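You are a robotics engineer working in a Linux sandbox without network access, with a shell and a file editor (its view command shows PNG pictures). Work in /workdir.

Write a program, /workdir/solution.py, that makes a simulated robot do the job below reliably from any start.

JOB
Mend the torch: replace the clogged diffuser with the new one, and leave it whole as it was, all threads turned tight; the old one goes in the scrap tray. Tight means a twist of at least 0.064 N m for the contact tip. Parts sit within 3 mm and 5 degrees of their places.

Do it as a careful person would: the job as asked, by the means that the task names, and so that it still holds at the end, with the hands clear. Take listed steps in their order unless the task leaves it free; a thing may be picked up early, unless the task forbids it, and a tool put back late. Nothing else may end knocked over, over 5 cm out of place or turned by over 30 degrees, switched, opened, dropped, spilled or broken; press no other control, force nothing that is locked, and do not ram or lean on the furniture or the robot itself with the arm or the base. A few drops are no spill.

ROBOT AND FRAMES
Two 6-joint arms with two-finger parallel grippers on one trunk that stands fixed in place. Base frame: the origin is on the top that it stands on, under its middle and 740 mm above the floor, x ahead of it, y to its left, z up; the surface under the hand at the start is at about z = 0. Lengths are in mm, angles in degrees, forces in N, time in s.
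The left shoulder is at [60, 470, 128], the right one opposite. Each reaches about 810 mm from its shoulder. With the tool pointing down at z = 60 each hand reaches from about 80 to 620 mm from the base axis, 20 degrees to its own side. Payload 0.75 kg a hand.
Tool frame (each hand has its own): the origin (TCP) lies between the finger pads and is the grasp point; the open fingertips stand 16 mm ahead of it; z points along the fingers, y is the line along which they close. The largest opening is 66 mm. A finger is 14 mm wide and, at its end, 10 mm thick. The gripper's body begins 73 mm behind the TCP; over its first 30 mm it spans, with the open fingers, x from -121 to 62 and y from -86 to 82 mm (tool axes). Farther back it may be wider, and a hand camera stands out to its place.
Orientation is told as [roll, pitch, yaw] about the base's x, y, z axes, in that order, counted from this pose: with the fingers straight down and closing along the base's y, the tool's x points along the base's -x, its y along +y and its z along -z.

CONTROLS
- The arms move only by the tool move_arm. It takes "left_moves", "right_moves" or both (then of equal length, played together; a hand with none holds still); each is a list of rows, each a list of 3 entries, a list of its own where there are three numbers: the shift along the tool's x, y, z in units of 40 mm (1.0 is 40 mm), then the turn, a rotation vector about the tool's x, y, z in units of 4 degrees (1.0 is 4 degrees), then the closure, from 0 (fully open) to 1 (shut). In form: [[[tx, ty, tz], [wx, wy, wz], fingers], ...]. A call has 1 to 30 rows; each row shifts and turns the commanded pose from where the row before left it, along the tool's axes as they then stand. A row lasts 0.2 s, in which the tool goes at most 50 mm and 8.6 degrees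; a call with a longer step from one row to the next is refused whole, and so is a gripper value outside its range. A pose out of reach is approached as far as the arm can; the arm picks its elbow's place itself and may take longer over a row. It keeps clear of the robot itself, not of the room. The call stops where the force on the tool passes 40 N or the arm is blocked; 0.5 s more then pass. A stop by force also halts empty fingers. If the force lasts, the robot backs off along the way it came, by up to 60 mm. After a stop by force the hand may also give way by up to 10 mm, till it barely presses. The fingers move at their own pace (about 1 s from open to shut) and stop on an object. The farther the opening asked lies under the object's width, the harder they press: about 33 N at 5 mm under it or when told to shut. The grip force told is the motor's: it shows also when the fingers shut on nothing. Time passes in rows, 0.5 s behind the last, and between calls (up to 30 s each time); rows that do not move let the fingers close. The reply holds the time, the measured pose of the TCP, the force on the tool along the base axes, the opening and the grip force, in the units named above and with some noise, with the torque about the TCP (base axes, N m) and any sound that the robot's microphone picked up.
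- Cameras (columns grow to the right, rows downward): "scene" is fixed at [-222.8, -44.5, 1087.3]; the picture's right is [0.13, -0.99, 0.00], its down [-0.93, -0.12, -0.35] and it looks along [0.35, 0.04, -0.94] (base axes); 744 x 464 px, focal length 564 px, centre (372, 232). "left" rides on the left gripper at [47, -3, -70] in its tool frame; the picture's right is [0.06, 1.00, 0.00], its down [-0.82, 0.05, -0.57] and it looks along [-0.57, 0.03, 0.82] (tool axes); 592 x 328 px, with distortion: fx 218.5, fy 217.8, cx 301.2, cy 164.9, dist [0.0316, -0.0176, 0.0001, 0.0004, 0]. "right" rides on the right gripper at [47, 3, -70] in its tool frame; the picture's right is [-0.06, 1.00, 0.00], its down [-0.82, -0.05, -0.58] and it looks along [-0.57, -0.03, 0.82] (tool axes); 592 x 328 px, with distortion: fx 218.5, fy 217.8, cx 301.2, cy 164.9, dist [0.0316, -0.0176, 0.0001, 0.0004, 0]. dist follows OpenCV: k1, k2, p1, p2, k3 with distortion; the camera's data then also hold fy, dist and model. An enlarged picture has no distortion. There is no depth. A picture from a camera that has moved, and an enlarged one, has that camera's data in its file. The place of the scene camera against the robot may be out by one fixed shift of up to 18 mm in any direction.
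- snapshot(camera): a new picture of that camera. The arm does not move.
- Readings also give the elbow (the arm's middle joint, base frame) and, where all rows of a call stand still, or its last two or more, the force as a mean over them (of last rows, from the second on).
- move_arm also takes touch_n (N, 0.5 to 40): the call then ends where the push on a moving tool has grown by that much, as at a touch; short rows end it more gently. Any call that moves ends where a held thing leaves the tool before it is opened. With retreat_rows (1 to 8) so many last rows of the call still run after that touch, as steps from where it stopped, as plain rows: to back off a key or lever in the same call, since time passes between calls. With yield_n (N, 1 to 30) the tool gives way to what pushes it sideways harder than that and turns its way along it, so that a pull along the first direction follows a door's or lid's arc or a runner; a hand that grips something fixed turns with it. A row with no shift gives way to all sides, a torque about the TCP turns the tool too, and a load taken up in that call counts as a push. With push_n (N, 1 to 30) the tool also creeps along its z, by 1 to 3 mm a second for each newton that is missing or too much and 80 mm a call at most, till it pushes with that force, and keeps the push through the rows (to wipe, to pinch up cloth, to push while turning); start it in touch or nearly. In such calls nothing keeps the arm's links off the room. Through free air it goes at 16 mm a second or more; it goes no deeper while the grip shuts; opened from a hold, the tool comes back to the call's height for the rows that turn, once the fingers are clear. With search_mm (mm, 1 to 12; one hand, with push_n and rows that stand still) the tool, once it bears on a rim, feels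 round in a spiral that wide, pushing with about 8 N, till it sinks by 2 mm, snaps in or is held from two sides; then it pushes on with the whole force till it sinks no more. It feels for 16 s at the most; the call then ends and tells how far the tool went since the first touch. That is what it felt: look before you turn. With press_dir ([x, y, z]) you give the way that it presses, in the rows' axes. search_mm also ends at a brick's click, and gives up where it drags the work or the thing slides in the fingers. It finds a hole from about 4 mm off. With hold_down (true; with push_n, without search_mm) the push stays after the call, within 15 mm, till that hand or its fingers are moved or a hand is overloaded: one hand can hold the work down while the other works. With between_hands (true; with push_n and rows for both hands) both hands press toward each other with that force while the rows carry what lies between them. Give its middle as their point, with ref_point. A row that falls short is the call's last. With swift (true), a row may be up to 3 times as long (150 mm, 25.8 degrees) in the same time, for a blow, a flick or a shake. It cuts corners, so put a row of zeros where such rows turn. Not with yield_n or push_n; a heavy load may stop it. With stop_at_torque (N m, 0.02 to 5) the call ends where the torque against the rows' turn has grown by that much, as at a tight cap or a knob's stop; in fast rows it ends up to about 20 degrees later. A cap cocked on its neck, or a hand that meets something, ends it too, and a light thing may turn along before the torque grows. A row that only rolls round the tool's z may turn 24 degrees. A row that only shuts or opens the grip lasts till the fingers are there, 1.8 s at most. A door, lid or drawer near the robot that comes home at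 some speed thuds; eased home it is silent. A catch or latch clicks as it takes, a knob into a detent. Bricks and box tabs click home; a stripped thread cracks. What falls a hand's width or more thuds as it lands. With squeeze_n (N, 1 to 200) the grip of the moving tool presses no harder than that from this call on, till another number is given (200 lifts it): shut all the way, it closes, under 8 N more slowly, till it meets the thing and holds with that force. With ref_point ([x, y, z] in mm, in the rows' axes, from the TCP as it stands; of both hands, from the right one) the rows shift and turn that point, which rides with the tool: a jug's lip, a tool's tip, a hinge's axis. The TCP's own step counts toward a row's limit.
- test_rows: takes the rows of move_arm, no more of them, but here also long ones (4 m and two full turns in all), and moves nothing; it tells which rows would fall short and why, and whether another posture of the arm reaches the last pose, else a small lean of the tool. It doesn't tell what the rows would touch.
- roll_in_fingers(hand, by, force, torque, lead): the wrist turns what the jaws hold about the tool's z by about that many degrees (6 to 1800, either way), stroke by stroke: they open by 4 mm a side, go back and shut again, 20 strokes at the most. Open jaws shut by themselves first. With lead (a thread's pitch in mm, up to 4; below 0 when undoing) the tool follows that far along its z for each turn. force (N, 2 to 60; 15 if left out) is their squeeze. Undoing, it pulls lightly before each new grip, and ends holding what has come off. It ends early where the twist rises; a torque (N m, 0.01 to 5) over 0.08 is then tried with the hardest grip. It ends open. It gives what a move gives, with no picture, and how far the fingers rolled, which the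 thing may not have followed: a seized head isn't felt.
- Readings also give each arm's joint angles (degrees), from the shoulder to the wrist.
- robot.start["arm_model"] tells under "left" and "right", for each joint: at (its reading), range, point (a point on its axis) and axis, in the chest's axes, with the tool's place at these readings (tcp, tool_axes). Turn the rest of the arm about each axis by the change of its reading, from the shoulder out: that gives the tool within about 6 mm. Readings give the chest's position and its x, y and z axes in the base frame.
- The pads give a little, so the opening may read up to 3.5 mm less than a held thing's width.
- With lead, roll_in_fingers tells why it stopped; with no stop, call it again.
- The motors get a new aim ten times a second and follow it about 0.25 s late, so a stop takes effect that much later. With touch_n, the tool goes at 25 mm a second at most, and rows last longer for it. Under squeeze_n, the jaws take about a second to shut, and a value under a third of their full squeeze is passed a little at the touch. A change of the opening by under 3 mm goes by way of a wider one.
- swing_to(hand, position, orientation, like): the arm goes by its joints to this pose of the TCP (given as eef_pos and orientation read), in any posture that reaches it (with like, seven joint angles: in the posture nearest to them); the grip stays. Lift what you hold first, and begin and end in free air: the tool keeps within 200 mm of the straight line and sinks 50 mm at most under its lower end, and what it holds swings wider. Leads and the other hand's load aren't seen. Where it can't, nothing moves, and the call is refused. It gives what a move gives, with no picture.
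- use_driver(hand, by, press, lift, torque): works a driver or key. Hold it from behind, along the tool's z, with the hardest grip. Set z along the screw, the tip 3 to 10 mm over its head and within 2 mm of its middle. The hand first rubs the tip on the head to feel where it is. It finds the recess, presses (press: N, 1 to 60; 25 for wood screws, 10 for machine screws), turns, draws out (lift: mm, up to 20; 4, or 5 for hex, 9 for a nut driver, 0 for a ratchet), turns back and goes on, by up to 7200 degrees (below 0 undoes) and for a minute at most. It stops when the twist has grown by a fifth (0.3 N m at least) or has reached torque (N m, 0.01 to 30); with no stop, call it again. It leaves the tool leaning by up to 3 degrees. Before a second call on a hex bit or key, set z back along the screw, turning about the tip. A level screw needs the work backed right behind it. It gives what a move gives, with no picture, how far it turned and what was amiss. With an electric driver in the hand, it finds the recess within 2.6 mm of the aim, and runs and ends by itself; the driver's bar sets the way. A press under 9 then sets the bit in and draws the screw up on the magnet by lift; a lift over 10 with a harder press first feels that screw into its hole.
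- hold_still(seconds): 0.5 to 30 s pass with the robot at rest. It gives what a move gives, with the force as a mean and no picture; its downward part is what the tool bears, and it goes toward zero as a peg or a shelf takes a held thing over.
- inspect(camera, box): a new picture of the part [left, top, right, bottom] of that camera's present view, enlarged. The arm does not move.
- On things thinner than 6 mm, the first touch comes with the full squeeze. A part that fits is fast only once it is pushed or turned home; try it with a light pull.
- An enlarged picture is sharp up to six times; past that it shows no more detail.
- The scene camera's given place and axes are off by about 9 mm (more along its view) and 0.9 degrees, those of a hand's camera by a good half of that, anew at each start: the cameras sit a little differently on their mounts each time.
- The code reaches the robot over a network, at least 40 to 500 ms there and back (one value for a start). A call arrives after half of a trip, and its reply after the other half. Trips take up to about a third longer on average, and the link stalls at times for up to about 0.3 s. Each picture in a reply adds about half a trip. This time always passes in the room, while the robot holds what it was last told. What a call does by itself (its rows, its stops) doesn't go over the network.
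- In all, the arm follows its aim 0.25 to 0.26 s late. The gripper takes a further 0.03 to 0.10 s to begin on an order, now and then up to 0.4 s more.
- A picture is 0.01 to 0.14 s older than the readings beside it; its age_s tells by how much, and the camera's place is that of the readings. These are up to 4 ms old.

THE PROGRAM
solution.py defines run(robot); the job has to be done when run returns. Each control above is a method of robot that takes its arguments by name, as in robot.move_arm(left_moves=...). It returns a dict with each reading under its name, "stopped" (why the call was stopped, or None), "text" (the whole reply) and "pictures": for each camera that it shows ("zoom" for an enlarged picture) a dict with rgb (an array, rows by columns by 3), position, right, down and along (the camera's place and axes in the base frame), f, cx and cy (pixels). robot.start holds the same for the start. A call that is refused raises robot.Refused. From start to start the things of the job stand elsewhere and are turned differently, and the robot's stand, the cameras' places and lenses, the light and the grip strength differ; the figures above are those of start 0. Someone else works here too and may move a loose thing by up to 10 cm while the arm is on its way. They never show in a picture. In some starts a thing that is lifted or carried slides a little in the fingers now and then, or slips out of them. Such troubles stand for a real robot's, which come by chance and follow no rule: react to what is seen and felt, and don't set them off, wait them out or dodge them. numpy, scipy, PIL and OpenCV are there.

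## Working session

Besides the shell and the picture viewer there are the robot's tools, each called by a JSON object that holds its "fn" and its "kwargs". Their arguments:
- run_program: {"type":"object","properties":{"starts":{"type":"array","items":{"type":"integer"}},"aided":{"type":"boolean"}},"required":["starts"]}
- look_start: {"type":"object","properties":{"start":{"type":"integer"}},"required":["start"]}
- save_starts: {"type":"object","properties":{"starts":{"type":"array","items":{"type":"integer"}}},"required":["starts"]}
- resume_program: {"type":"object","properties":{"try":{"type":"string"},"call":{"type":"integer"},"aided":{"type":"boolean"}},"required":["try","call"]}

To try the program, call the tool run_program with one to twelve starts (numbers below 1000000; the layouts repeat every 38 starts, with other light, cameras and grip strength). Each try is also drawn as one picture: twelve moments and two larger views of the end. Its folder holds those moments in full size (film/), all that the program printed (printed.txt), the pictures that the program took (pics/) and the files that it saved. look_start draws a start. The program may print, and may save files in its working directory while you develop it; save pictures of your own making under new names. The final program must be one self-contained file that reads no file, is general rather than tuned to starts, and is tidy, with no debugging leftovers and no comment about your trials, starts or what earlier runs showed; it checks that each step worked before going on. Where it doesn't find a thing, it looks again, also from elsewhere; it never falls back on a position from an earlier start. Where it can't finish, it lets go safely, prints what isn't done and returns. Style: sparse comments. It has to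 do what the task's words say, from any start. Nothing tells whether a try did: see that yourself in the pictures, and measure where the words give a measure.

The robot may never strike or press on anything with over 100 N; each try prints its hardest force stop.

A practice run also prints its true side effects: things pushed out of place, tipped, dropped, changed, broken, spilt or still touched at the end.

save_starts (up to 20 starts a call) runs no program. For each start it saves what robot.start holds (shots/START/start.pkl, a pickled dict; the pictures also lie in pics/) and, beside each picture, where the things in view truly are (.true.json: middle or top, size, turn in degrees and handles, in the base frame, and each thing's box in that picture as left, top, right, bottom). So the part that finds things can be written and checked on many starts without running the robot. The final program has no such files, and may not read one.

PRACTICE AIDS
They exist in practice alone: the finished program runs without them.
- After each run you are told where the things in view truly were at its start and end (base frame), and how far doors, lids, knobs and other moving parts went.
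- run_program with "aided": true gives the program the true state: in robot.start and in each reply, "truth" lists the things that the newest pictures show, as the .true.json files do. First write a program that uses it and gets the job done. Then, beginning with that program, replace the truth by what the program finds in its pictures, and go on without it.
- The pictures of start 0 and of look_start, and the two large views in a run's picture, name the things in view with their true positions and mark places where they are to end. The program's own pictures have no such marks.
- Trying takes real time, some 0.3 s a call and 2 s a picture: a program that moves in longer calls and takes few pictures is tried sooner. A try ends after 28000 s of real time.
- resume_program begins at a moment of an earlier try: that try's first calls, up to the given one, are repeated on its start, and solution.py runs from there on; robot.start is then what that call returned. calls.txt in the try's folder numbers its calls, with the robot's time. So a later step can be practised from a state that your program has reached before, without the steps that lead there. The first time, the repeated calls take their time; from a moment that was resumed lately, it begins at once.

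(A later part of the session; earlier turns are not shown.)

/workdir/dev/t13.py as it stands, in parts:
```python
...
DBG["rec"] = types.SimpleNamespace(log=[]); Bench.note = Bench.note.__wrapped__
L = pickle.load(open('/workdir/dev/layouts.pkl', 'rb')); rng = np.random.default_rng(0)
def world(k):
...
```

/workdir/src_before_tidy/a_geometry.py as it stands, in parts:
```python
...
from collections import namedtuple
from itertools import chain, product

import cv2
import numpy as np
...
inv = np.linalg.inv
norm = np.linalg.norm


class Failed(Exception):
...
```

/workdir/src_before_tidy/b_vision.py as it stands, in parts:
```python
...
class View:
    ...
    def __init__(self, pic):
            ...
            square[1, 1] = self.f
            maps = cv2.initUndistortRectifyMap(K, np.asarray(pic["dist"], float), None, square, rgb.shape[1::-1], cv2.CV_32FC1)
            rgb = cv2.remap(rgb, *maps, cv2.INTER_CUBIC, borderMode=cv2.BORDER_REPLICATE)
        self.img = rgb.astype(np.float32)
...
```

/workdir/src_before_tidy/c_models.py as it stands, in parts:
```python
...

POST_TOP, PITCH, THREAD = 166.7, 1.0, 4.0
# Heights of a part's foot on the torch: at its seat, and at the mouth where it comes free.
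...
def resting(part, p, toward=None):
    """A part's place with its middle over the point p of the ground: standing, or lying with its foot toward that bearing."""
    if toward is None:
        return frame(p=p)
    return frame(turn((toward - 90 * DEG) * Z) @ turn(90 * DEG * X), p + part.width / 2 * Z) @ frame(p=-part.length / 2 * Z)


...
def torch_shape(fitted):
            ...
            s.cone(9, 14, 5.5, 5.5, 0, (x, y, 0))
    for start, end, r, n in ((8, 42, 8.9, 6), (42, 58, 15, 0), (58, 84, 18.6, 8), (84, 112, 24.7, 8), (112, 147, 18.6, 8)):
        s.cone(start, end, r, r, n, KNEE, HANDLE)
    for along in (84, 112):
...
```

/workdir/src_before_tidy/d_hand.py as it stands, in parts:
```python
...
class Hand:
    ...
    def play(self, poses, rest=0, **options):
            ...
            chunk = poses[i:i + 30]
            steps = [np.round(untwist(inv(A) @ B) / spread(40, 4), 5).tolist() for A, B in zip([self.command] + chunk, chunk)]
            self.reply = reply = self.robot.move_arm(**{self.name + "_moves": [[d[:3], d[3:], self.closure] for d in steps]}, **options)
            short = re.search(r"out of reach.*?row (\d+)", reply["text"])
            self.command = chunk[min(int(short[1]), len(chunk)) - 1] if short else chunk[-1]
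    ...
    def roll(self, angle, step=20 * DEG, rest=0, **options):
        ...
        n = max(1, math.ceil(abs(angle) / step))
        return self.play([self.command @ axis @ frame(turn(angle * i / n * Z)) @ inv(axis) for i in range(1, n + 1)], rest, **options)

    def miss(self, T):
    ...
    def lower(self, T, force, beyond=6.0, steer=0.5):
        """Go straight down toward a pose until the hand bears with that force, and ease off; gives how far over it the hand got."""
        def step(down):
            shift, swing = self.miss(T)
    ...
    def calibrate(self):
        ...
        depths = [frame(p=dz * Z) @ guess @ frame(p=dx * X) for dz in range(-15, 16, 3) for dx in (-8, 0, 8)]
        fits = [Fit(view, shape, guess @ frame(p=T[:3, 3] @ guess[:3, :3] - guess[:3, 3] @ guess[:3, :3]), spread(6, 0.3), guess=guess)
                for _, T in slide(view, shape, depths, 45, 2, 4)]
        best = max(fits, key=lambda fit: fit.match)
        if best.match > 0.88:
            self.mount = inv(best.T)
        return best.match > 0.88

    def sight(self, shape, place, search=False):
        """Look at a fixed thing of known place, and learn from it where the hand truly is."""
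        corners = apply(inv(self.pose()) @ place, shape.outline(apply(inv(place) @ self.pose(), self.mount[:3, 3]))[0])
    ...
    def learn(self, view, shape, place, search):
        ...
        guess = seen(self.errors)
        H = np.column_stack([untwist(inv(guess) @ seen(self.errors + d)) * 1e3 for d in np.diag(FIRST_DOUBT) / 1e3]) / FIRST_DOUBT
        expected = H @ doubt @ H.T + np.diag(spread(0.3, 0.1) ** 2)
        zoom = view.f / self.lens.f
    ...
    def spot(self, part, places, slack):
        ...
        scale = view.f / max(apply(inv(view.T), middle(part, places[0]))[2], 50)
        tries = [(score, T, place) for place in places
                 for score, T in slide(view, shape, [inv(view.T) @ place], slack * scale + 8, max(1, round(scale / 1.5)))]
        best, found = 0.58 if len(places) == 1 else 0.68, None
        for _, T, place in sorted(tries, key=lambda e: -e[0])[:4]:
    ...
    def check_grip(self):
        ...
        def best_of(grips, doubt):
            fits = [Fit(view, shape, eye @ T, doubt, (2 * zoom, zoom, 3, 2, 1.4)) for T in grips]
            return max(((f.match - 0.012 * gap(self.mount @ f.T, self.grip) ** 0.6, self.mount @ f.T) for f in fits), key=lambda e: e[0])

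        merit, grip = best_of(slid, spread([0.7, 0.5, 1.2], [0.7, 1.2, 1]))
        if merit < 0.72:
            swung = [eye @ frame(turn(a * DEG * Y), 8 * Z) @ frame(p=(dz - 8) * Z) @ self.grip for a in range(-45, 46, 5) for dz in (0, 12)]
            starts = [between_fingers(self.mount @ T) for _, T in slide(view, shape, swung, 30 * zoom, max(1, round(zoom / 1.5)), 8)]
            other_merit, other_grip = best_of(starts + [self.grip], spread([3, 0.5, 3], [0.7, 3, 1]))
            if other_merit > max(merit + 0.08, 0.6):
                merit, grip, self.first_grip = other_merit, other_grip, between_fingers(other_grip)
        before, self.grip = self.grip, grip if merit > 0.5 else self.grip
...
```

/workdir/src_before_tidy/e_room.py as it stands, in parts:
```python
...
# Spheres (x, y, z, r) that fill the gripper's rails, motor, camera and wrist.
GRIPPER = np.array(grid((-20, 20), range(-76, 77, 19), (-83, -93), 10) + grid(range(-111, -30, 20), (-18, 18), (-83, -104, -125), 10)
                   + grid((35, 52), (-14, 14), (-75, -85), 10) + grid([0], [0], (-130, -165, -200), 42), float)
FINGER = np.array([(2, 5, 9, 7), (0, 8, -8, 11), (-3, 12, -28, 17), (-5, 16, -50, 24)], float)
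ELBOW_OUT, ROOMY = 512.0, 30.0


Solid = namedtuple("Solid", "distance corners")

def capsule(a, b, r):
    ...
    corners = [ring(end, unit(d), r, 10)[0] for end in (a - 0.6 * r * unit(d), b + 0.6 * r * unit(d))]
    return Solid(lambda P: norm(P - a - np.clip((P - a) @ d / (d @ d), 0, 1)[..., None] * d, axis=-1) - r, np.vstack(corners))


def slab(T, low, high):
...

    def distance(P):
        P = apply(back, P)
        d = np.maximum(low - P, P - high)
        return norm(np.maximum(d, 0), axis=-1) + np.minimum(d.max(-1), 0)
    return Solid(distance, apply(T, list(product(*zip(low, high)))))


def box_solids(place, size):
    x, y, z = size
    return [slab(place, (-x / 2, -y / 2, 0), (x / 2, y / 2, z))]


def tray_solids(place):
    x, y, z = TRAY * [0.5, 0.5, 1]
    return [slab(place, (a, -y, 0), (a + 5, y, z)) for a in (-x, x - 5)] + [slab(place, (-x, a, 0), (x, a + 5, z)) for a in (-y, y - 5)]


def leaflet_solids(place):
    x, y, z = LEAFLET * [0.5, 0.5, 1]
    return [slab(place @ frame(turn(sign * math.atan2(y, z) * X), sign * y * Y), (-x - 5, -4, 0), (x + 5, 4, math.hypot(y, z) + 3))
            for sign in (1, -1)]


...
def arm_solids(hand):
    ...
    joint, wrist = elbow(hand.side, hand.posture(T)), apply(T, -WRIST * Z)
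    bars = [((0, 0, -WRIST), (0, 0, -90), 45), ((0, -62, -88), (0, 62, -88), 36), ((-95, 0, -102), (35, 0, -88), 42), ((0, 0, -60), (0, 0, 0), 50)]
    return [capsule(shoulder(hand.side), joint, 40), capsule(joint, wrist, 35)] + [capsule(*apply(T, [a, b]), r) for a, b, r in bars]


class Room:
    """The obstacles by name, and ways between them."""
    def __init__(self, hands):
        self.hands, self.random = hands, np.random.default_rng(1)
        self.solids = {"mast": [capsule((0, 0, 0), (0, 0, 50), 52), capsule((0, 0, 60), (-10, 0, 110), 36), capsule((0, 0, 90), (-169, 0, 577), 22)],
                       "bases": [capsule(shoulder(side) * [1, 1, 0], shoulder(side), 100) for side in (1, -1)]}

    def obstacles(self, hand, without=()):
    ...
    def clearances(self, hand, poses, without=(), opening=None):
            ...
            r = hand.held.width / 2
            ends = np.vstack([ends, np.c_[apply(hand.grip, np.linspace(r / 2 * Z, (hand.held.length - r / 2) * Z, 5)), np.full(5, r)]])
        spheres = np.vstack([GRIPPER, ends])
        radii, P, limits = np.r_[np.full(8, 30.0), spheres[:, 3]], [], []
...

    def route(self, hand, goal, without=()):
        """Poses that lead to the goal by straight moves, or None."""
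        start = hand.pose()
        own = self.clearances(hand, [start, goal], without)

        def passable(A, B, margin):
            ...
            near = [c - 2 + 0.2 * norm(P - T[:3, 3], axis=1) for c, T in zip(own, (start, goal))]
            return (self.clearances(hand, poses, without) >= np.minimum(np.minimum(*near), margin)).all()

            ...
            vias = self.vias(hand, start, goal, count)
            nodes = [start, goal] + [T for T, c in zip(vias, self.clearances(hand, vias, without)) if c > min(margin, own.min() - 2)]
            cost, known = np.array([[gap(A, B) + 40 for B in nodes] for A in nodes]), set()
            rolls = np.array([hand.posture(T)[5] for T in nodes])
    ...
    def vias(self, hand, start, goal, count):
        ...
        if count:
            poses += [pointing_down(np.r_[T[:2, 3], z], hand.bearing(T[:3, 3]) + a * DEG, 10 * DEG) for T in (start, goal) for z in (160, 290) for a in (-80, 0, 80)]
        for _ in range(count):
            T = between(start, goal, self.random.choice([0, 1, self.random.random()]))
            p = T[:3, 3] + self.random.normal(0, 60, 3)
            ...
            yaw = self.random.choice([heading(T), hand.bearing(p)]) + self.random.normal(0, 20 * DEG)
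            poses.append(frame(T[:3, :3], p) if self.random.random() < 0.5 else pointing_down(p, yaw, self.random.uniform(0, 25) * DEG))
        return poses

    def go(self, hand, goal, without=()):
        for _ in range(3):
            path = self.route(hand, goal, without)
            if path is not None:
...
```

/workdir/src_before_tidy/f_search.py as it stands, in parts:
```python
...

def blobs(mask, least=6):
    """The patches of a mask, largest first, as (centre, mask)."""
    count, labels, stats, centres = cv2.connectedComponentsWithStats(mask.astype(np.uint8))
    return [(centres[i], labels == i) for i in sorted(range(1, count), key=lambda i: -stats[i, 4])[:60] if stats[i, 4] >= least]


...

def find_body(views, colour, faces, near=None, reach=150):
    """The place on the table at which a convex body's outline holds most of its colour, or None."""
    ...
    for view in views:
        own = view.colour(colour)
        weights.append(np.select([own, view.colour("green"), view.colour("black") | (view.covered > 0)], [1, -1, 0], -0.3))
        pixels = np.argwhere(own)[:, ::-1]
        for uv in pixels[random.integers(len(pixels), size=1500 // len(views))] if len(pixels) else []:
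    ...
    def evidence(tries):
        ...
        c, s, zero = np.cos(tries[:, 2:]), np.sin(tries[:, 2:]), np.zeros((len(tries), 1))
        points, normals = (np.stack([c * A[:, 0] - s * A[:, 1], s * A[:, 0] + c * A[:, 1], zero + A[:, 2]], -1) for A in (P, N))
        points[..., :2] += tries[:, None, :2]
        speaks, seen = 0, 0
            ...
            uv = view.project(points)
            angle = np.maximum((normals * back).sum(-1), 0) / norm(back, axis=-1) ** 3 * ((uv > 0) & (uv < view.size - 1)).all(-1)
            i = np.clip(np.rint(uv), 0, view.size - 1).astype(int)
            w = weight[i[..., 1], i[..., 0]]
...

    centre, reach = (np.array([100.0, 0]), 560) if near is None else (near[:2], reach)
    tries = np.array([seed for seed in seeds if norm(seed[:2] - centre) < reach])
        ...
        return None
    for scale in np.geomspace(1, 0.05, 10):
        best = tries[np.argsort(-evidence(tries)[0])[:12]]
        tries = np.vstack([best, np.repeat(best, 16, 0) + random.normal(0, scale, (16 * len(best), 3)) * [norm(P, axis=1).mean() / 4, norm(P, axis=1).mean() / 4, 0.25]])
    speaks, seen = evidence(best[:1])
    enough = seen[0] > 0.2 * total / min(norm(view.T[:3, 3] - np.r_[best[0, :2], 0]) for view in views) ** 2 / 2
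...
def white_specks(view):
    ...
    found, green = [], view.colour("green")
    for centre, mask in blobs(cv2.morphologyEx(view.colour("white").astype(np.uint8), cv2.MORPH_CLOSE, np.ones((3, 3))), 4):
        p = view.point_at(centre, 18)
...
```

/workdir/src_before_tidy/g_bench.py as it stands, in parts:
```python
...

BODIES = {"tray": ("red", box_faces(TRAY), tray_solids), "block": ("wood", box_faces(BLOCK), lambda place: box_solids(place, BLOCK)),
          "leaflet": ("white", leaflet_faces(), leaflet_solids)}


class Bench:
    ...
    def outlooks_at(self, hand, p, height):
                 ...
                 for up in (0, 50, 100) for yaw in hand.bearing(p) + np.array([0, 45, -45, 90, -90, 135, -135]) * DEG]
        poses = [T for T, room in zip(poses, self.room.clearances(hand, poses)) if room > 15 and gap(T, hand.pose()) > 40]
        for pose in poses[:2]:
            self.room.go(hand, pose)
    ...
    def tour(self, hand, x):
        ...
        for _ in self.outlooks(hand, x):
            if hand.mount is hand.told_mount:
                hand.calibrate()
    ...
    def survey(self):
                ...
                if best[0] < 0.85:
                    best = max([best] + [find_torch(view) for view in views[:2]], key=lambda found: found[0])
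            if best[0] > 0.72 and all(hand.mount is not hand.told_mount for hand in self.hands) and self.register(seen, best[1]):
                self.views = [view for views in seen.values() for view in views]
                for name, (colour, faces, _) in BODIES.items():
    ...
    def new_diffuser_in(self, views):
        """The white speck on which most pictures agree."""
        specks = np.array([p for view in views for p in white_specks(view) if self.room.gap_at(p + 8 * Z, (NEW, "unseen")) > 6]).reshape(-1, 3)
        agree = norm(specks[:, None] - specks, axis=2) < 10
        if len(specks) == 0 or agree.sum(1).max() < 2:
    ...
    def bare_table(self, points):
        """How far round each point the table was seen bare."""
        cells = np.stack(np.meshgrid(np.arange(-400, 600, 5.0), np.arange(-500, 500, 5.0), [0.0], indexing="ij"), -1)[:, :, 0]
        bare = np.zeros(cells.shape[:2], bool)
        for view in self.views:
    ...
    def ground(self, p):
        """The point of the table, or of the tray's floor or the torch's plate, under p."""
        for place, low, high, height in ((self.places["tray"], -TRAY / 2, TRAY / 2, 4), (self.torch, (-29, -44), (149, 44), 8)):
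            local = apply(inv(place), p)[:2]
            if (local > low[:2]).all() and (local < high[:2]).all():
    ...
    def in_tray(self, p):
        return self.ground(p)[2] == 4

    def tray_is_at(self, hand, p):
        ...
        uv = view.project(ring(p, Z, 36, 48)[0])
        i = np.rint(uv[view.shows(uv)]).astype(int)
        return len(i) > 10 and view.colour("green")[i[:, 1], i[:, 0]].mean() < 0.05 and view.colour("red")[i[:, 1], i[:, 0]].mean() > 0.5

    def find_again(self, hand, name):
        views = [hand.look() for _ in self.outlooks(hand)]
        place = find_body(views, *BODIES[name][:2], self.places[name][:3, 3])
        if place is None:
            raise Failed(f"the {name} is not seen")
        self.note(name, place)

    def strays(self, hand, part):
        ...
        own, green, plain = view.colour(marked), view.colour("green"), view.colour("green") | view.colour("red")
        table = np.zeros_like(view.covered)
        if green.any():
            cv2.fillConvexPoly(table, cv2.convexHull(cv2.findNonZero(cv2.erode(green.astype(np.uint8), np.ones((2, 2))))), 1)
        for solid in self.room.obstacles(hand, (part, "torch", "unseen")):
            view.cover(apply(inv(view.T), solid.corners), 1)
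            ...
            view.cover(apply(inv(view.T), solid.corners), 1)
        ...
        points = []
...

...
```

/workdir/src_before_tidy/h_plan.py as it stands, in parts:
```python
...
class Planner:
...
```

```bash
cd /workdir; cat > dev/tidy1.py <<'EOF'
import sys; sys.path.insert(0, '/workdir/dev')
from ed import sub

# ---- b
sub('b', '''            maps = cv2.initUndistortRectifyMap(K, np.asarray(pic["dist"], float), None, square, rgb.shape[1::-1], cv2.CV_32FC1)
''', '''            dist = np.asarray(pic["dist"], float)
            maps = cv2.initUndistortRectifyMap(K, dist, None, square, rgb.shape[1::-1], cv2.CV_32FC1)
''')
# ---- c
sub('c', '''    """A part's place with its middle over the point p of the ground: standing, or lying with its foot toward that bearing."""
''', '''    """A part's place over the point p of the ground: standing, or lying with its foot toward that bearing."""
''')
sub('c', '''    return frame(turn((toward - 90 * DEG) * Z) @ turn(90 * DEG * X), p + part.width / 2 * Z) @ frame(p=-part.length / 2 * Z)
''', '''    lying = turn((toward - 90 * DEG) * Z) @ turn(90 * DEG * X)
    return frame(lying, p + part.width / 2 * Z) @ frame(p=-part.length / 2 * Z)
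''')
sub('c', '''    for start, end, r, n in ((8, 42, 8.9, 6), (42, 58, 15, 0), (58, 84, 18.6, 8), (84, 112, 24.7, 8), (112, 147, 18.6, 8)):
''', '''    handle = (8, 42, 8.9, 6), (42, 58, 15, 0), (58, 84, 18.6, 8), (84, 112, 24.7, 8), (112, 147, 18.6, 8)
    for start, end, r, n in handle:
''')
# ---- d
sub('d', '''            steps = [np.round(untwist(inv(A) @ B) / spread(40, 4), 5).tolist() for A, B in zip([self.command] + chunk, chunk)]
            self.reply = reply = self.robot.move_arm(**{self.name + "_moves": [[d[:3], d[3:], self.closure] for d in steps]}, **options)
''', '''            steps = [untwist(inv(A) @ B) / spread(40, 4) for A, B in zip([self.command] + chunk, chunk)]
            rows = [[d[:3], d[3:], self.closure] for d in np.round(steps, 5).tolist()]
            self.reply = reply = self.robot.move_arm(**{self.name + "_moves": rows}, **options)
''')
sub('d', '''        return self.play([self.command @ axis @ frame(turn(angle * i / n * Z)) @ inv(axis) for i in range(1, n + 1)], rest, **options)
''', '''        poses = [self.command @ axis @ frame(turn(angle * i / n * Z)) @ inv(axis) for i in range(1, n + 1)]
        return self.play(poses, rest, **options)
''')
sub('d', '''        """Go straight down toward a pose until the hand bears with that force, and ease off; gives how far over it the hand got."""
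''', '''        """Go down toward a pose until the hand bears with that force, and ease off; gives the height left over."""
''')
sub('d', '''        fits = [Fit(view, shape, guess @ frame(p=T[:3, 3] @ guess[:3, :3] - guess[:3, 3] @ guess[:3, :3]), spread(6, 0.3), guess=guess)
                for _, T in slide(view, shape, depths, 45, 2, 4)]
''', '''        fits = [Fit(view, shape, frame(guess[:3, :3], T[:3, 3]), spread(6, 0.3), guess=guess)
                for _, T in slide(view, shape, depths, 45, 2, 4)]
''')
sub('d', '''        H = np.column_stack([untwist(inv(guess) @ seen(self.errors + d)) * 1e3 for d in np.diag(FIRST_DOUBT) / 1e3]) / FIRST_DOUBT
''', '''        H = np.column_stack([untwist(inv(guess) @ seen(self.errors + d)) / d.sum() for d in np.diag(FIRST_DOUBT) / 1e3])
''')
sub('d', '''        tries = [(score, T, place) for place in places
                 for score, T in slide(view, shape, [inv(view.T) @ place], slack * scale + 8, max(1, round(scale / 1.5)))]
''', '''        reach, step = slack * scale + 8, max(1, round(scale / 1.5))
        tries = [(score, T, place) for place in places
                 for score, T in slide(view, shape, [inv(view.T) @ place], reach, step)]
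''')
sub('d', '''            return max(((f.match - 0.012 * gap(self.mount @ f.T, self.grip) ** 0.6, self.mount @ f.T) for f in fits), key=lambda e: e[0])
''', '''            seen = [(fit.match, self.mount @ fit.T) for fit in fits]
            return max(((match - 0.012 * gap(T, self.grip) ** 0.6, T) for match, T in seen), key=first)
''')
sub('d', '''            swung = [eye @ frame(turn(a * DEG * Y), 8 * Z) @ frame(p=(dz - 8) * Z) @ self.grip for a in range(-45, 46, 5) for dz in (0, 12)]
            starts = [between_fingers(self.mount @ T) for _, T in slide(view, shape, swung, 30 * zoom, max(1, round(zoom / 1.5)), 8)]
''', '''            swung = [eye @ frame(turn(a * DEG * Y), 8 * Z) @ frame(p=(dz - 8) * Z) @ self.grip
                     for a in range(-45, 46, 5) for dz in (0, 12)]
            starts = [between_fingers(self.mount @ T)
                      for _, T in slide(view, shape, swung, 30 * zoom, max(1, round(zoom / 1.5)), 8)]
''')
sub('a', '''from itertools import chain, product
''', '''from itertools import chain, product
from operator import itemgetter
''')
sub('a', '''norm = np.linalg.norm
''', '''norm = np.linalg.norm
first = itemgetter(0)
''')
# ---- e
sub('e', '''GRIPPER = np.array(grid((-20, 20), range(-76, 77, 19), (-83, -93), 10) + grid(range(-111, -30, 20), (-18, 18), (-83, -104, -125), 10)
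                   + grid((35, 52), (-14, 14), (-75, -85), 10) + grid([0], [0], (-130, -165, -200), 42), float)
''', '''GRIPPER = np.array(grid((-20, 20), range(-76, 77, 19), (-83, -93), 10)
                   + grid(range(-111, -30, 20), (-18, 18), (-83, -104, -125), 10)
                   + grid((35, 52), (-14, 14), (-75, -85), 10)
                   + grid([0], [0], (-130, -165, -200), 42), float)
''')
sub('e', '''ELBOW_OUT, ROOMY = 512.0, 30.0


Solid''', '''ELBOW_OUT = 512.0  # keeps the elbows off the wall beside the bench
ROOMY = 30.0

Solid''')
sub('e', '''    return Solid(lambda P: norm(P - a - np.clip((P - a) @ d / (d @ d), 0, 1)[..., None] * d, axis=-1) - r, np.vstack(corners))
''', '''
    def distance(P):
        return norm(P - a - np.clip((P - a) @ d / (d @ d), 0, 1)[..., None] * d, axis=-1) - r
    return Solid(distance, np.vstack(corners))
''')
sub('e', '''def box_solids(place, size):
    x, y, z = size
    return [slab(place, (-x / 2, -y / 2, 0), (x / 2, y / 2, z))]
''', '''def block_solids(place):
    x, y, z = BLOCK * [0.5, 0.5, 1]
    return [slab(place, (-x, -y, 0), (x, y, z))]
''')
sub('e', '''    return [slab(place, (a, -y, 0), (a + 5, y, z)) for a in (-x, x - 5)] + [slab(place, (-x, a, 0), (x, a + 5, z)) for a in (-y, y - 5)]
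''', '''    return ([slab(place, (a, -y, 0), (a + 5, y, z)) for a in (-x, x - 5)]
            + [slab(place, (-x, a, 0), (x, a + 5, z)) for a in (-y, y - 5)])
''')
sub('e', '''    return [slab(place @ frame(turn(sign * math.atan2(y, z) * X), sign * y * Y), (-x - 5, -4, 0), (x + 5, 4, math.hypot(y, z) + 3))
            for sign in (1, -1)]
''', '''    sides = [place @ frame(turn(sign * math.atan2(y, z) * X), sign * y * Y) for sign in (1, -1)]
    return [slab(side, (-x - 5, -4, 0), (x + 5, 4, math.hypot(y, z) + 3)) for side in sides]
''')
sub('e', '''    bars = [((0, 0, -WRIST), (0, 0, -90), 45), ((0, -62, -88), (0, 62, -88), 36), ((-95, 0, -102), (35, 0, -88), 42), ((0, 0, -60), (0, 0, 0), 50)]
    return [capsule(shoulder(hand.side), joint, 40), capsule(joint, wrist, 35)] + [capsule(*apply(T, [a, b]), r) for a, b, r in bars]
''', '''    bars = [((0, 0, -WRIST), (0, 0, -90), 45), ((0, -62, -88), (0, 62, -88), 36),
            ((-95, 0, -102), (35, 0, -88), 42), ((0, 0, -60), (0, 0, 0), 50)]
    gripper = [capsule(*apply(T, [a, b]), r) for a, b, r in bars]
    return [capsule(shoulder(hand.side), joint, 40), capsule(joint, wrist, 35)] + gripper
''')
sub('e', '''        self.solids = {"mast": [capsule((0, 0, 0), (0, 0, 50), 52), capsule((0, 0, 60), (-10, 0, 110), 36), capsule((0, 0, 90), (-169, 0, 577), 22)],
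''', '''        self.solids = {"mast": [capsule((0, 0, 0), (0, 0, 50), 52), capsule((0, 0, 60), (-10, 0, 110), 36),
                                capsule((0, 0, 90), (-169, 0, 577), 22)],
''')
sub('e', '''            ends = np.vstack([ends, np.c_[apply(hand.grip, np.linspace(r / 2 * Z, (hand.held.length - r / 2) * Z, 5)), np.full(5, r)]])
''', '''            spine = apply(hand.grip, np.linspace(r / 2 * Z, (hand.held.length - r / 2) * Z, 5))
            ends = np.vstack([ends, np.c_[spine, np.full(5, r)]])
''')
sub('e', '''            nodes = [start, goal] + [T for T, c in zip(vias, self.clearances(hand, vias, without)) if c > min(margin, own.min() - 2)]
''', '''            rooms = self.clearances(hand, vias, without)
            nodes = [start, goal] + [T for T, room in zip(vias, rooms) if room > min(margin, own.min() - 2)]
''')
sub('e', '''            poses += [pointing_down(np.r_[T[:2, 3], z], hand.bearing(T[:3, 3]) + a * DEG, 10 * DEG) for T in (start, goal) for z in (160, 290) for a in (-80, 0, 80)]
''', '''            poses += [pointing_down(np.r_[T[:2, 3], z], hand.bearing(T[:3, 3]) + a * DEG, 10 * DEG)
                      for T in (start, goal) for z in (160, 290) for a in (-80, 0, 80)]
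''')
sub('e', '''            poses.append(frame(T[:3, :3], p) if self.random.random() < 0.5 else pointing_down(p, yaw, self.random.uniform(0, 25) * DEG))
''', '''            if self.random.random() < 0.5:
                poses.append(frame(T[:3, :3], p))
            else:
                poses.append(pointing_down(p, yaw, self.random.uniform(0, 25) * DEG))
''')
# the 'without' of route/go is never given
sub('e', 'def route(self, hand, goal, without=()):', 'def route(self, hand, goal):')
sub('e', 'own = self.clearances(hand, [start, goal], without)', 'own = self.clearances(hand, [start, goal])')
sub('e', 'return (self.clearances(hand, poses, without) >= np', 'return (self.clearances(hand, poses) >= np')
sub('e', 'rooms = self.clearances(hand, vias, without)', 'rooms = self.clearances(hand, vias)')
sub('e', 'def go(self, hand, goal, without=()):', 'def go(self, hand, goal):')
sub('e', 'path = self.route(hand, goal, without)', 'path = self.route(hand, goal)')
# ---- f
sub('f', '''    return [(centres[i], labels == i) for i in sorted(range(1, count), key=lambda i: -stats[i, 4])[:60] if stats[i, 4] >= least]
''', '''    largest = sorted(range(1, count), key=lambda i: -stats[i, 4])[:60]
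    return [(centres[i], labels == i) for i in largest if stats[i, 4] >= least]


def closed(mask):
    return cv2.morphologyEx(mask.astype(np.uint8), cv2.MORPH_CLOSE, np.ones((3, 3)))
''')
sub('f', 'def blobs(mask, least=6):', 'def blobs(mask, least):')
sub('f', '''        own = view.colour(colour)
        weights.append(np.select([own, view.colour("green"), view.colour("black") | (view.covered > 0)], [1, -1, 0], -0.3))
''', '''        own, unknown = view.colour(colour), view.colour("black") | (view.covered > 0)
        weights.append(np.select([own, view.colour("green"), unknown], [1, -1, 0], -0.3))
''')
sub('f', '''        points, normals = (np.stack([c * A[:, 0] - s * A[:, 1], s * A[:, 0] + c * A[:, 1], zero + A[:, 2]], -1) for A in (P, N))
''', '''        points, normals = (np.stack([c * x - s * y, s * x + c * y, zero + z], -1) for x, y, z in (P.T, N.T))
''')
sub('f', '''            angle = np.maximum((normals * back).sum(-1), 0) / norm(back, axis=-1) ** 3 * ((uv > 0) & (uv < view.size - 1)).all(-1)
''', '''            inside = ((uv > 0) & (uv < view.size - 1)).all(-1)
            angle = np.maximum((normals * back).sum(-1), 0) / norm(back, axis=-1) ** 3 * inside
''')
sub('f', '''    for scale in np.geomspace(1, 0.05, 10):
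''', '''    stride = norm(P, axis=1).mean() / 4
    for scale in np.geomspace(1, 0.05, 10):
''')
sub('f', '''        tries = np.vstack([best, np.repeat(best, 16, 0) + random.normal(0, scale, (16 * len(best), 3)) * [norm(P, axis=1).mean() / 4, norm(P, axis=1).mean() / 4, 0.25]])
''', '''        jitter = random.normal(0, scale, (16 * len(best), 3)) * [stride, stride, 0.25]
        tries = np.vstack([best, np.repeat(best, 16, 0) + jitter])
''')
sub('f', 'blobs(cv2.morphologyEx(view.colour("white").astype(np.uint8), cv2.MORPH_CLOSE, np.ones((3, 3))), 4)', 'blobs(closed(view.colour("white")), 4)')
sub('f', 'def find_body(views, colour, faces, near=None, reach=150):', 'def find_body(views, colour, faces, near=None):')
sub('f', 'else (near[:2], reach)', 'else (near[:2], 150)')
# ---- g
sub('g', '''BODIES = {"tray": ("red", box_faces(TRAY), tray_solids), "block": ("wood", box_faces(BLOCK), lambda place: box_solids(place, BLOCK)),
''', '''BODIES = {"tray": ("red", box_faces(TRAY), tray_solids),
          "block": ("wood", box_faces(BLOCK), block_solids),
''')
sub('g', '''        poses = [T for T, room in zip(poses, self.room.clearances(hand, poses)) if room > 15 and gap(T, hand.pose()) > 40]
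''', '''        rooms = self.room.clearances(hand, poses)
        poses = [T for T, room in zip(poses, rooms) if room > 15 and gap(T, hand.pose()) > 40]
''')
sub('g', '''            if best[0] > 0.72 and all(hand.mount is not hand.told_mount for hand in self.hands) and self.register(seen, best[1]):
''', '''            if best[0] > 0.72 and all(hand.calibrated() for hand in self.hands) and self.register(seen, best[1]):
''')
sub('g', 'if hand.mount is hand.told_mount:', 'if not hand.calibrated():')
sub('d', '''        best = max(fits, key=lambda fit: fit.match)
        if best.match > 0.88:
            self.mount = inv(best.T)
        return best.match > 0.88
''', '''        best = max(fits, key=lambda fit: fit.match)
        if best.match > 0.88:
            self.mount = inv(best.T)

    def calibrated(self):
        return self.mount is not self.told_mount
''')
sub('g', 'key=lambda found: found[0])', 'key=first)')
sub('g', '''        specks = np.array([p for view in views for p in white_specks(view) if self.room.gap_at(p + 8 * Z, (NEW, "unseen")) > 6]).reshape(-1, 3)
''', '''        specks = [p for view in views for p in white_specks(view) if self.room.gap_at(p + 8 * Z, (NEW, "unseen")) > 6]
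        specks = np.reshape(specks, (-1, 3))
''')
sub('g', '''        cells = np.stack(np.meshgrid(np.arange(-400, 600, 5.0), np.arange(-500, 500, 5.0), [0.0], indexing="ij"), -1)[:, :, 0]
''', '''        x, y = np.mgrid[-400:600:5.0, -500:500:5.0]
        cells = np.stack([x, y, 0 * x], -1)
''')
sub('g', '''        for place, low, high, height in ((self.places["tray"], -TRAY / 2, TRAY / 2, 4), (self.torch, (-29, -44), (149, 44), 8)):
''', '''        floors = (self.places["tray"], -TRAY / 2, TRAY / 2, TRAY_FLOOR), (self.torch, (-29, -44), (149, 44), 8)
        for place, low, high, height in floors:
''')
sub('g', 'return self.ground(p)[2] == 4', 'return self.ground(p)[2] == TRAY_FLOOR')
sub('g', '(self.ground(p)[2] > 4))', '(self.ground(p)[2] > TRAY_FLOOR))')
sub('c', 'POST_TOP, PITCH, THREAD = 166.7, 1.0, 4.0', 'POST_TOP, PITCH, THREAD, TRAY_FLOOR = 166.7, 1.0, 4.0, 4.0')
sub('i', '[(0, 0, 4), (-22, 0, 4), (22, 0, 4)]', '[(x, 0, TRAY_FLOOR) for x in (0, -22, 22)]')
sub('g', '''        i = np.rint(uv[view.shows(uv)]).astype(int)
        return len(i) > 10 and view.colour("green")[i[:, 1], i[:, 0]].mean() < 0.05 and view.colour("red")[i[:, 1], i[:, 0]].mean() > 0.5
''', '''        u, v = np.rint(uv[view.shows(uv)]).astype(int).T
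        return len(u) > 10 and view.colour("green")[v, u].mean() < 0.05 and view.colour("red")[v, u].mean() > 0.5
''')
sub('g', '''        table = np.zeros_like(view.covered)
        if green.any():
            cv2.fillConvexPoly(table, cv2.convexHull(cv2.findNonZero(cv2.erode(green.astype(np.uint8), np.ones((2, 2))))), 1)
''', '''        table, mat = np.zeros_like(view.covered), cv2.erode(green.astype(np.uint8), np.ones((2, 2)))
        if mat.any():
            cv2.fillConvexPoly(table, cv2.convexHull(cv2.findNonZero(mat)), 1)
''')
sub('g', '''        odd = cv2.morphologyEx(((table > 0) & (view.covered == 0) & ~plain).astype(np.uint8), cv2.MORPH_CLOSE, np.ones((3, 3)))
''', '''        odd = closed((table > 0) & (view.covered == 0) & ~plain)
''')
sub('g', '''        for first in [place for p in points[:6] if (place := self.identify(hand, part, p)) is not None]:
            for _ in self.outlooks_at(hand, middle(part, first), 170):
                second = self.identify(hand, part, middle(part, first))
                if second is not None and norm(middle(part, second) - middle(part, first)) < 15:
                    self.note(part, second)
                    return True
''', '''        places = [self.identify(hand, part, p) for p in points[:6]]
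        for p in [middle(part, place) for place in places if place is not None]:
            for _ in self.outlooks_at(hand, p, 170):
                place = self.identify(hand, part, p)
                if place is not None and norm(middle(part, place) - p) < 15:
                    self.note(part, place)
                    return True
''')
sub('g', '''        zoom = view.f / hand.lens.f
        fits = [Fit(view, shape, inv(view.T) @ shifted(place, up * Z), spread([0.2, 0.2, 4], 0.3), (2 * zoom, zoom, 3, 2, 1.4, 1))
''', '''        zoom, doubt = view.f / hand.lens.f, spread([0.2, 0.2, 4], 0.3)
        fits = [Fit(view, shape, inv(view.T) @ shifted(place, up * Z), doubt, (2 * zoom, zoom, 3, 2, 1.4, 1))
''')
sub('g', '''    def find_again(self, hand, name):
        views = [hand.look() for _ in self.outlooks(hand)]
        place = find_body(views, *BODIES[name][:2], self.places[name][:3, 3])
        if place is None:
            raise Failed(f"the {name} is not seen")
        self.note(name, place)
''', '''    def find_tray_again(self, hand):
        views = [hand.look() for _ in self.outlooks(hand)]
        place = find_body(views, *BODIES["tray"][:2], self.places["tray"][:3, 3])
        if place is None:
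            raise Failed("the scrap tray is not seen")
        self.note("tray", place)
''')
sub('i', 'self.bench.find_again(hand, "tray")', 'self.bench.find_tray_again(hand)')
# ---- h
sub('h', '''    """Ways to take a loose part, as (penalty, the part's place, pose); to_fit asks for a hold in which it can be stood up."""
''', '''    """Ways to take a loose part, as (penalty, its place, pose); to_fit asks for a hold that can stand it up."""
''')
sub('h', '''        return [(abs(a) / 16 + abs(lean) / 3 + up, place, pointing_down(foot + (part.grip + up) * Z, hand.bearing(foot) + a * DEG, lean * DEG))
''', '''        return [(abs(a) / 16 + abs(lean) / 3 + up, place,
                 pointing_down(foot + (part.grip + up) * Z, hand.bearing(foot) + a * DEG, lean * DEG))
''')
sub('h', '''    ground = centre - part.width / 2 * Z
''', '''    ground = centre - part.width / 2 * Z
    slants = ((0, 45, 0), (0, 38, 3)) if to_fit else ((0, 0, 0), (180, 0, 0), (0, 15, 5), (180, 15, 5))
''')
sub('h', 'for a, lean, penalty in ((0, 45, 0), (0, 38, 3)) if to_fit else ((0, 0, 0), (180, 0, 0), (0, 15, 5), (180, 15, 5)):', 'for a, lean, penalty in slants:')
sub('h', '''        """Of options (penalty, result, poses), the result whose poses have most room for least penalty, and that room."""
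''', '''        """Of options (penalty, result, poses), the result with most room for least penalty, and that room."""
''')
sub('h', 'sorted(options, key=lambda option: option[0])', 'sorted(options, key=first)')
sub('h', '''        options = [(5 * abs(a), natural + a - sweep / 2, [shifted(pose_at(natural + a + t), up * Z) for t in turns for up in (0, rise / 2, rise)])
''', '''        options = [(5 * abs(a), natural + a - sweep / 2,
                    [shifted(pose_at(natural + a + t), up * Z) for t in turns for up in (0, rise / 2, rise)])
''')
sub('h', '''        """The heading at the strokes' clockwise end, and their sweep: two flats of the hexagon, or one where room is short."""
''', '''        """The heading at the strokes' clockwise end, and their sweep: two flats, or one where room is short."""
''')
sub('h', '''        options = [(penalty, (place, pose), [backed(pose, back) for back in (0, 30, 65)]) for penalty, place, pose in grasps(hand, part, place, to_fit)]
''', '''        options = [(penalty, (place, pose), [backed(pose, back) for back in (0, 30, 65)])
                   for penalty, place, pose in grasps(hand, part, place, to_fit)]
''')
sub('h', '''        options = [(abs(a) * 4 + wanted(natural + a), natural + a, [hand.holding_at(p + up * Z, natural + a) for up in (0, 30, 60)])
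''', '''        options = [(abs(a) * 4 + wanted(natural + a), natural + a,
                    [hand.holding_at(p + up * Z, natural + a) for up in (0, 30, 60)])
''')
sub('h', '''        others = [place[:3, 3] for thing, place in bench.places.items() if place is not None and thing not in BODIES] + [bench.axis(0)]
        apart = np.min([norm(spots - p, axis=1) for p in others], 0)
        handy = 460 if hand.holds_crosswise() else 380
        awkward = sum(np.maximum(np.abs(norm((spots - shoulder(h.side))[:, :2], axis=1) - handy) - 70, 0) for h in {hand, taker})
''', '''        others = [place[:3, 3] for thing, place in bench.places.items() if place is not None and thing not in BODIES]
        apart = np.min([norm(spots - p, axis=1) for p in others + [bench.axis(0)]], 0)
        handy = 460 if hand.holds_crosswise() else 380
        reaches = [norm((spots - shoulder(h.side))[:, :2], axis=1) for h in {hand, taker}]
        awkward = sum(np.maximum(np.abs(reach - handy) - 70, 0) for reach in reaches)
''')
sub('h', '''        merit = np.minimum(bare, 90) + 0.3 * np.minimum(apart, 200) - 0.4 * awkward - 0.04 * norm(spots - bench.axis(0), axis=1) - 999 * (bare < 30)
''', '''        merit = (np.minimum(bare, 90) + 0.3 * np.minimum(apart, 200) - 0.4 * awkward
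                 - 0.04 * norm(spots - bench.axis(0), axis=1) - 999 * (bare < 30))
''')
sub('h', 'best = max(best, (room, (p, yaw)), key=lambda e: e[0])', 'best = max(best, (room, (p, yaw)), key=first)')
sub('h', '''        spots = [shoulder(hand.side) * [1, 1, 0] + 290 * turn(a * hand.side * DEG * Z) @ X + z * Z for a in range(15, 146, 10) for z in (140, 220, 315)]
''', '''        spots = [shoulder(hand.side) * [1, 1, 0] + 290 * turn(a * hand.side * DEG * Z) @ X + z * Z
                 for a in range(15, 146, 10) for z in (140, 220, 315)]
''')
sub('h', '''        score = 2 * np.minimum(self.room.clearances(hand, poses), 35) + np.minimum(apart, 285) - 0.1 * norm(spots - hand.pose()[:3, 3], axis=1)
''', '''        way = norm(spots - hand.pose()[:3, 3], axis=1)
        score = 2 * np.minimum(self.room.clearances(hand, poses), 35) + np.minimum(apart, 285) - 0.1 * way
''')
# ---- i
sub('i', '''        missed_there = part in bench.fitted
        bench.note_fitted(part, None)
        if norm((near - bench.axis(0))[:2]) < 40 and not missed_there and not hand.held and self.seen_on_torch(hand, part):
''', '''        fell_over_torch = norm((near - bench.axis(0))[:2]) < 40 and part not in bench.fitted
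        bench.note_fitted(part, None)
        if fell_over_torch and not hand.held and self.seen_on_torch(hand, part):
''')
sub('i', '''                for _ in chain(bench.outlooks_at(looker, near, 230), bench.outlooks(looker), bench.outlooks(looker, 200.0), bench.outlooks(looker, 50.0)):
''', '''                tours = [bench.outlooks(looker, x) for x in (120.0, 200.0, 50.0)]
                for _ in chain(bench.outlooks_at(looker, near, 230), *tours):
''')
sub('i', '''            helpers = [(*self.plan.grasp(h, part, place, False), h) for h in self.hands if not h.held] if room < 4 else []
''', '''            helpers = [(*self.plan.grasp(h, part, place, False), h) for h in self.hands if room < 4 and not h.held]
''')
sub('i', '''        yaw, _ = self.plan.heading_at_torch(hand, lambda a: self.round_part(part, a), part.mouth - part.seat + 20, part.opening)
''', '''        yaw = self.plan.heading_for(hand, part, lambda a: self.round_part(part, a))
''')
sub('i', '''            yaw, _ = self.plan.heading_at_torch(hand, lambda a: hand.holding_at(bench.axis(part.seat), a), part.mouth - part.seat + 20, part.opening)
''', '''            yaw = self.plan.heading_for(hand, part, lambda a: hand.holding_at(bench.axis(part.seat), a))
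''')
sub('h', '''    def strokes(self, hand, pose_at):''', '''    def heading_for(self, hand, part, pose_at):
        return self.heading_at_torch(hand, pose_at, part.mouth - part.seat + 20, part.opening)[0]

    def strokes(self, hand, pose_at):''')
sub('i', '''        elif hand.held is not OLD and bench.places.get(OLD) is not None and bench.in_tray(middle(OLD, bench.places[OLD])):
''', '''        elif bench.places.get(OLD) is not None and bench.in_tray(middle(OLD, bench.places[OLD])):
''')
sub('i', '''        steps = ["nozzle off", "contact tip out", "clogged diffuser into the tray", "new diffuser on", "contact tip in and tight", "nozzle on", "hands clear"]
        try:
            self.persist(self.hands[0], self.look_round)
            near, far = sorted(self.hands, key=lambda hand: norm(shoulder(hand.side) - self.bench.places["tray"][:3, 3]))
            for hand, step in ((far, self.take_off_nozzle), (far, self.take_out_tip), (near, self.scrap_old), (near, self.put_on_new),
                               (far, self.screw_in_tip), (far, self.put_on_nozzle), (far, self.make_way)):
''', '''        steps = ["nozzle off", "contact tip out", "clogged diffuser into the tray", "new diffuser on",
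                 "contact tip in and tight", "nozzle on", "hands clear"]
        try:
            self.persist(self.hands[0], self.look_round)
            tray = self.bench.places["tray"][:3, 3]
            near, far = sorted(self.hands, key=lambda hand: norm(shoulder(hand.side) - tray))
            for hand, step in ((far, self.take_off_nozzle), (far, self.take_out_tip), (near, self.scrap_old),
                               (near, self.put_on_new), (far, self.screw_in_tip), (far, self.put_on_nozzle),
                               (far, self.make_way)):
''')
EOF
python3 dev/tidy1.py && awk 'length>120 {print FILENAME":"FNR": "$0}' src/*.py; dev/build.sh dev/e0.py; grep -n "first" src/*.py
```

```text
src/a_geometry.py:19:first = itemgetter(0)
src/d_hand.py:271:        self.grip = self.first_grip = between_fingers(inv(self.pose()) @ place)
src/d_hand.py:278:        slid = [self.first_grip @ frame(p=-d * Z) for d in np.arange(-4, self.held.length - self.held.grip + 12, 2.0)]
src/d_hand.py:285:            return max(((match - 0.012 * gap(T, self.grip) ** 0.6, T) for match, T in seen), key=first)
src/d_hand.py:295:                merit, grip, self.first_grip = other_merit, other_grip, between_fingers(other_grip)
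src/f_search.py:4:    """The patches of a mask, largest first, as (centre, mask)."""
src/g_bench.py:74:                    best = max([best] + [find_torch(view) for view in views[:2]], key=first)
src/h_plan.py:29:        for penalty, result, poses in sorted(options, key=first):
src/h_plan.py:96:            best = max(best, (room, (p, yaw)), key=first)
src/i_job.py:98:        """Get a loose part into this hand; one that lies awkwardly is first moved."""
```

```bash
cd /workdir; cat dev/e8.py; cat dev/t15.py
```

```text
# drop tests: PLAN[start] = (part, nth hold, trigger): trigger 'lift' = during first upward move, ('go', k) = middle of k-th route leg
import glob
PLAN = {
 0: (NOZZLE, 1, 1), 5: (NOZZLE, 1, 1), 10: (NOZZLE, 1, 2), 16: (NOZZLE, 2, 'high'), 4: (NOZZLE, 2, 'high'), 12: (NOZZLE, 1, 1), 20: (NOZZLE, 2, 1), 23: (NOZZLE, 1, 1),
 7: (TIP, 1, 'back'), 6: (TIP, 1, 'back'), 2: (OLD, 1, 1), 18: (NEW, 1, 'high')}
def which(robot):
    for k in range(38):
        s = pickle.load(open('/workdir/shots/%d/start.pkl' % k, 'rb'))
        if np.allclose(s['pictures']['scene']['position'], robot.start['pictures']['scene']['position'], atol=0.2): return k
def exp(robot):
    k = which(robot); part, nth, when = PLAN[k]; print('PLAN', k, part.name, nth, when)
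    S = dict(holds=0, legs=0, done=False, back=False); take, play, insert = Hand.take, Hand.play, Job.insert
    def take2(self, p, place):
        take(self, p, place); S['holds'] += p is part; S['legs'] = 0
    def insert2(self, hand, *a):
        S['back'] = hand.held is part; return insert(self, hand, *a)
    def play2(self, poses, rest=0, **o):
        if not S['done'] and self.held is part and S['holds'] == nth and len(poses) > 3:
            d = (poses[-1] - self.command)[:3, 3]; leg = norm(d[:2]) > 30; S['legs'] += leg
            if (when == 'lift' and d[2] > 25) or (leg and (S['legs'] == when or when == 'back' and S['back'] or when == 'high' and norm((self.corrected(poses[-1])[:3, 3] - DBG['job'].bench.axis(0))[:2]) < 10)):
                S['done'] = True; h = max(1, len(poses) // 3)
                play(self, poses[:h]); print('#%d DROP' % len(robot.log), state(self))
                self.held, self.closure = None, 1 - (part.width + 8) / 66
                play(self, poses[h:], 3); self.held, self.closure = part, 1.0
                poses, rest = [], 4
        return play(self, poses, rest, **o)
    Hand.take, Hand.play, Job.insert = take2, play2, insert2
    DBG['job'] = Job(robot); DBG['job'].mend()
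from t14 import *
job, near, far, l = world(4)
place = resting(NOZZLE, np.array([122., 162, 0]), 181 * DEG)
for fit in (True, False):
    for pen, pl, T in grasps(far, NOZZLE, place, fit): why(job, far, T, 46); why(job, far, backed(T, 65), 46)
```

```bash
cd /workdir; dev/build.sh dev/e8.py; cp solution.py /workdir/tmp/new_e8.py; cat > dev/t16.py <<'EOF'
import sys, pickle, io, contextlib, numpy as np, glob, time
sys.path.insert(0, '/workdir/dev')
from offline import offline
run = sys.argv[1]
t = time.time()
buf = io.StringIO()
try:
    with contextlib.redirect_stdout(buf):
        m, r = offline(run, path='/workdir/tmp/new_e8.py')
except BaseException as e:
    print(buf.getvalue()[-1500:]); raise
def flat(v):
    if isinstance(v, dict): return [x for k in sorted(v) for x in flat(v[k])]
    if isinstance(v, (list, tuple)): return [x for e in v for x in flat(e)]
    return [float(v)] if isinstance(v, (int, float, np.number)) else []
worst = (0, None)
for i, (a, b) in enumerate(zip(r.log, r.old)):
    x, y = flat(a[1]), flat(b[1])
    d = 99 if len(x) != len(y) else max([0] + [abs(p - q) for p, q in zip(x, y)])
    if d > worst[0]: worst = (d, i)
print(run, len(r.log), len(r.old), 'worst', worst, '%.0fs' % (time.time() - t), buf.getvalue().strip().split('\n')[-1][:100])
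EOF
(python3 dev/t16.py 031_start0; python3 dev/t16.py 031_start18 ) > tmp/a.txt 2>&1 & (python3 dev/t16.py 031_start7; python3 dev/t16.py 031_start2/ ) > tmp/b.txt 2>&1; wait; cat tmp/a.txt tmp/b.txt | tail -40; dev/build.sh
```

```text
  File "/workdir/tmp/new_e8.py", line 1872, in g
    try: r = f(self, *a, **k)
             ~^^^^^^^^^^^^^^^
  File "/workdir/tmp/new_e8.py", line 1733, in take_off_nozzle
    self.put_aside(hand, hand)
    ~~~~~~~~~~~~~~^^^^^^^^^^^^
  File "/workdir/tmp/new_e8.py", line 1547, in put_aside
    self.set_down(hand, *self.plan.free_spot(hand, taker))
    ~~~~~~~~~~~~~^^^^^^^^^^^^^^^^^^^^^^^^^^^^^^^^^^^^^^^^^
  File "/workdir/tmp/new_e8.py", line 1529, in set_down
    self.keep_grip(hand)
    ~~~~~~~~~~~~~~^^^^^^
  File "/workdir/tmp/new_e8.py", line 1451, in keep_grip
    if hand.check_grip() > SLID:
       ~~~~~~~~~~~~~~~^^
  File "/workdir/tmp/new_e8.py", line 1872, in g
    try: r = f(self, *a, **k)
             ~^^^^^^^^^^^^^^^
  File "/workdir/tmp/new_e8.py", line 770, in check_grip
    view = self.look(np.vstack([apply(T, shape.hull()) for T in (slid[0], slid[-1], self.grip)]), 12, False)
  File "/workdir/tmp/new_e8.py", line 684, in look
    view = self.picture(points, margin)
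  File "/workdir/tmp/new_e8.py", line 674, in picture
    view = View(self.robot.inspect(camera=self.name, box=box)["pictures"]["zoom"])
                ~~~~~~~~~~~~~~~~~~^^^^^^^^^^^^^^^^^^^^^^^^^^^
  File "/workdir/tmp/new_e8.py", line 1825, in call
    e = s.old[len(s.log)]; assert e[0] == name, (len(s.log), e[0], name); r = e[3]
                                  ^^^^^^^^^^^^
AssertionError: (51, 'move_arm', 'inspect')

Traceback (most recent call last):
  File "/workdir/dev/t16.py", line 9, in <module>
    m, r = offline(run, path='/workdir/tmp/new_e8.py')
           ~~~~~~~^^^^^^^^^^^^^^^^^^^^^^^^^^^^^^^^^^^^
  File "/workdir/dev/offline.py", line 12, in offline
    r = m.Rec(Fake())
  File "/workdir/tmp/new_e8.py", line 1820, in __init__
    s.start, log = pickle.load(open('/workdir/runs/%s/log.pkl' % REPLAY[0], 'rb')); s.old = log[:REPLAY[1]]
                               ~~~~^^^^^^^^^^^^^^^^^^^^^^^^^^^^^^^^^^^^^^^^^^^^^^
FileNotFoundError: [Errno 2] No such file or directory: '/workdir/runs/calls.txt/log.pkl'
```

```bash
cd /workdir; head -c 1500 tmp/a.txt; echo ......; grep -n -E "worst|Assert" tmp/a.txt tmp/b.txt; cat src_before_tidy/*.py dev/dbg.py dev/runexp.py dev/e8.py > tmp/old_e8.py; sed -i "s#path='/workdir/tmp/new_e8.py'#path='/workdir/tmp/%s_e8.py' % sys.argv[2]#" dev/t16.py; python3 dev/t16.py 031_start7 old 2>&1 | tail -3
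```

```text
031_start0 485 485 worst (0, None) 52s The torch is mended.
031_start18 613 613 worst (0, None) 32s The torch is mended.
......
tmp/a.txt:1:031_start0 485 485 worst (0, None) 52s The torch is mended.
tmp/a.txt:2:031_start18 613 613 worst (0, None) 32s The torch is mended.
tmp/b.txt:21:  #51 check_grip raised AssertionError((51, 'move_arm', 'inspect'))
tmp/b.txt:22:#51 take_off_nozzle raised AssertionError((51, 'move_arm', 'inspect'))
tmp/b.txt:67:AssertionError: (51, 'move_arm', 'inspect')
031_start7 506 506 worst (0, None) 45s The torch is mended.
```

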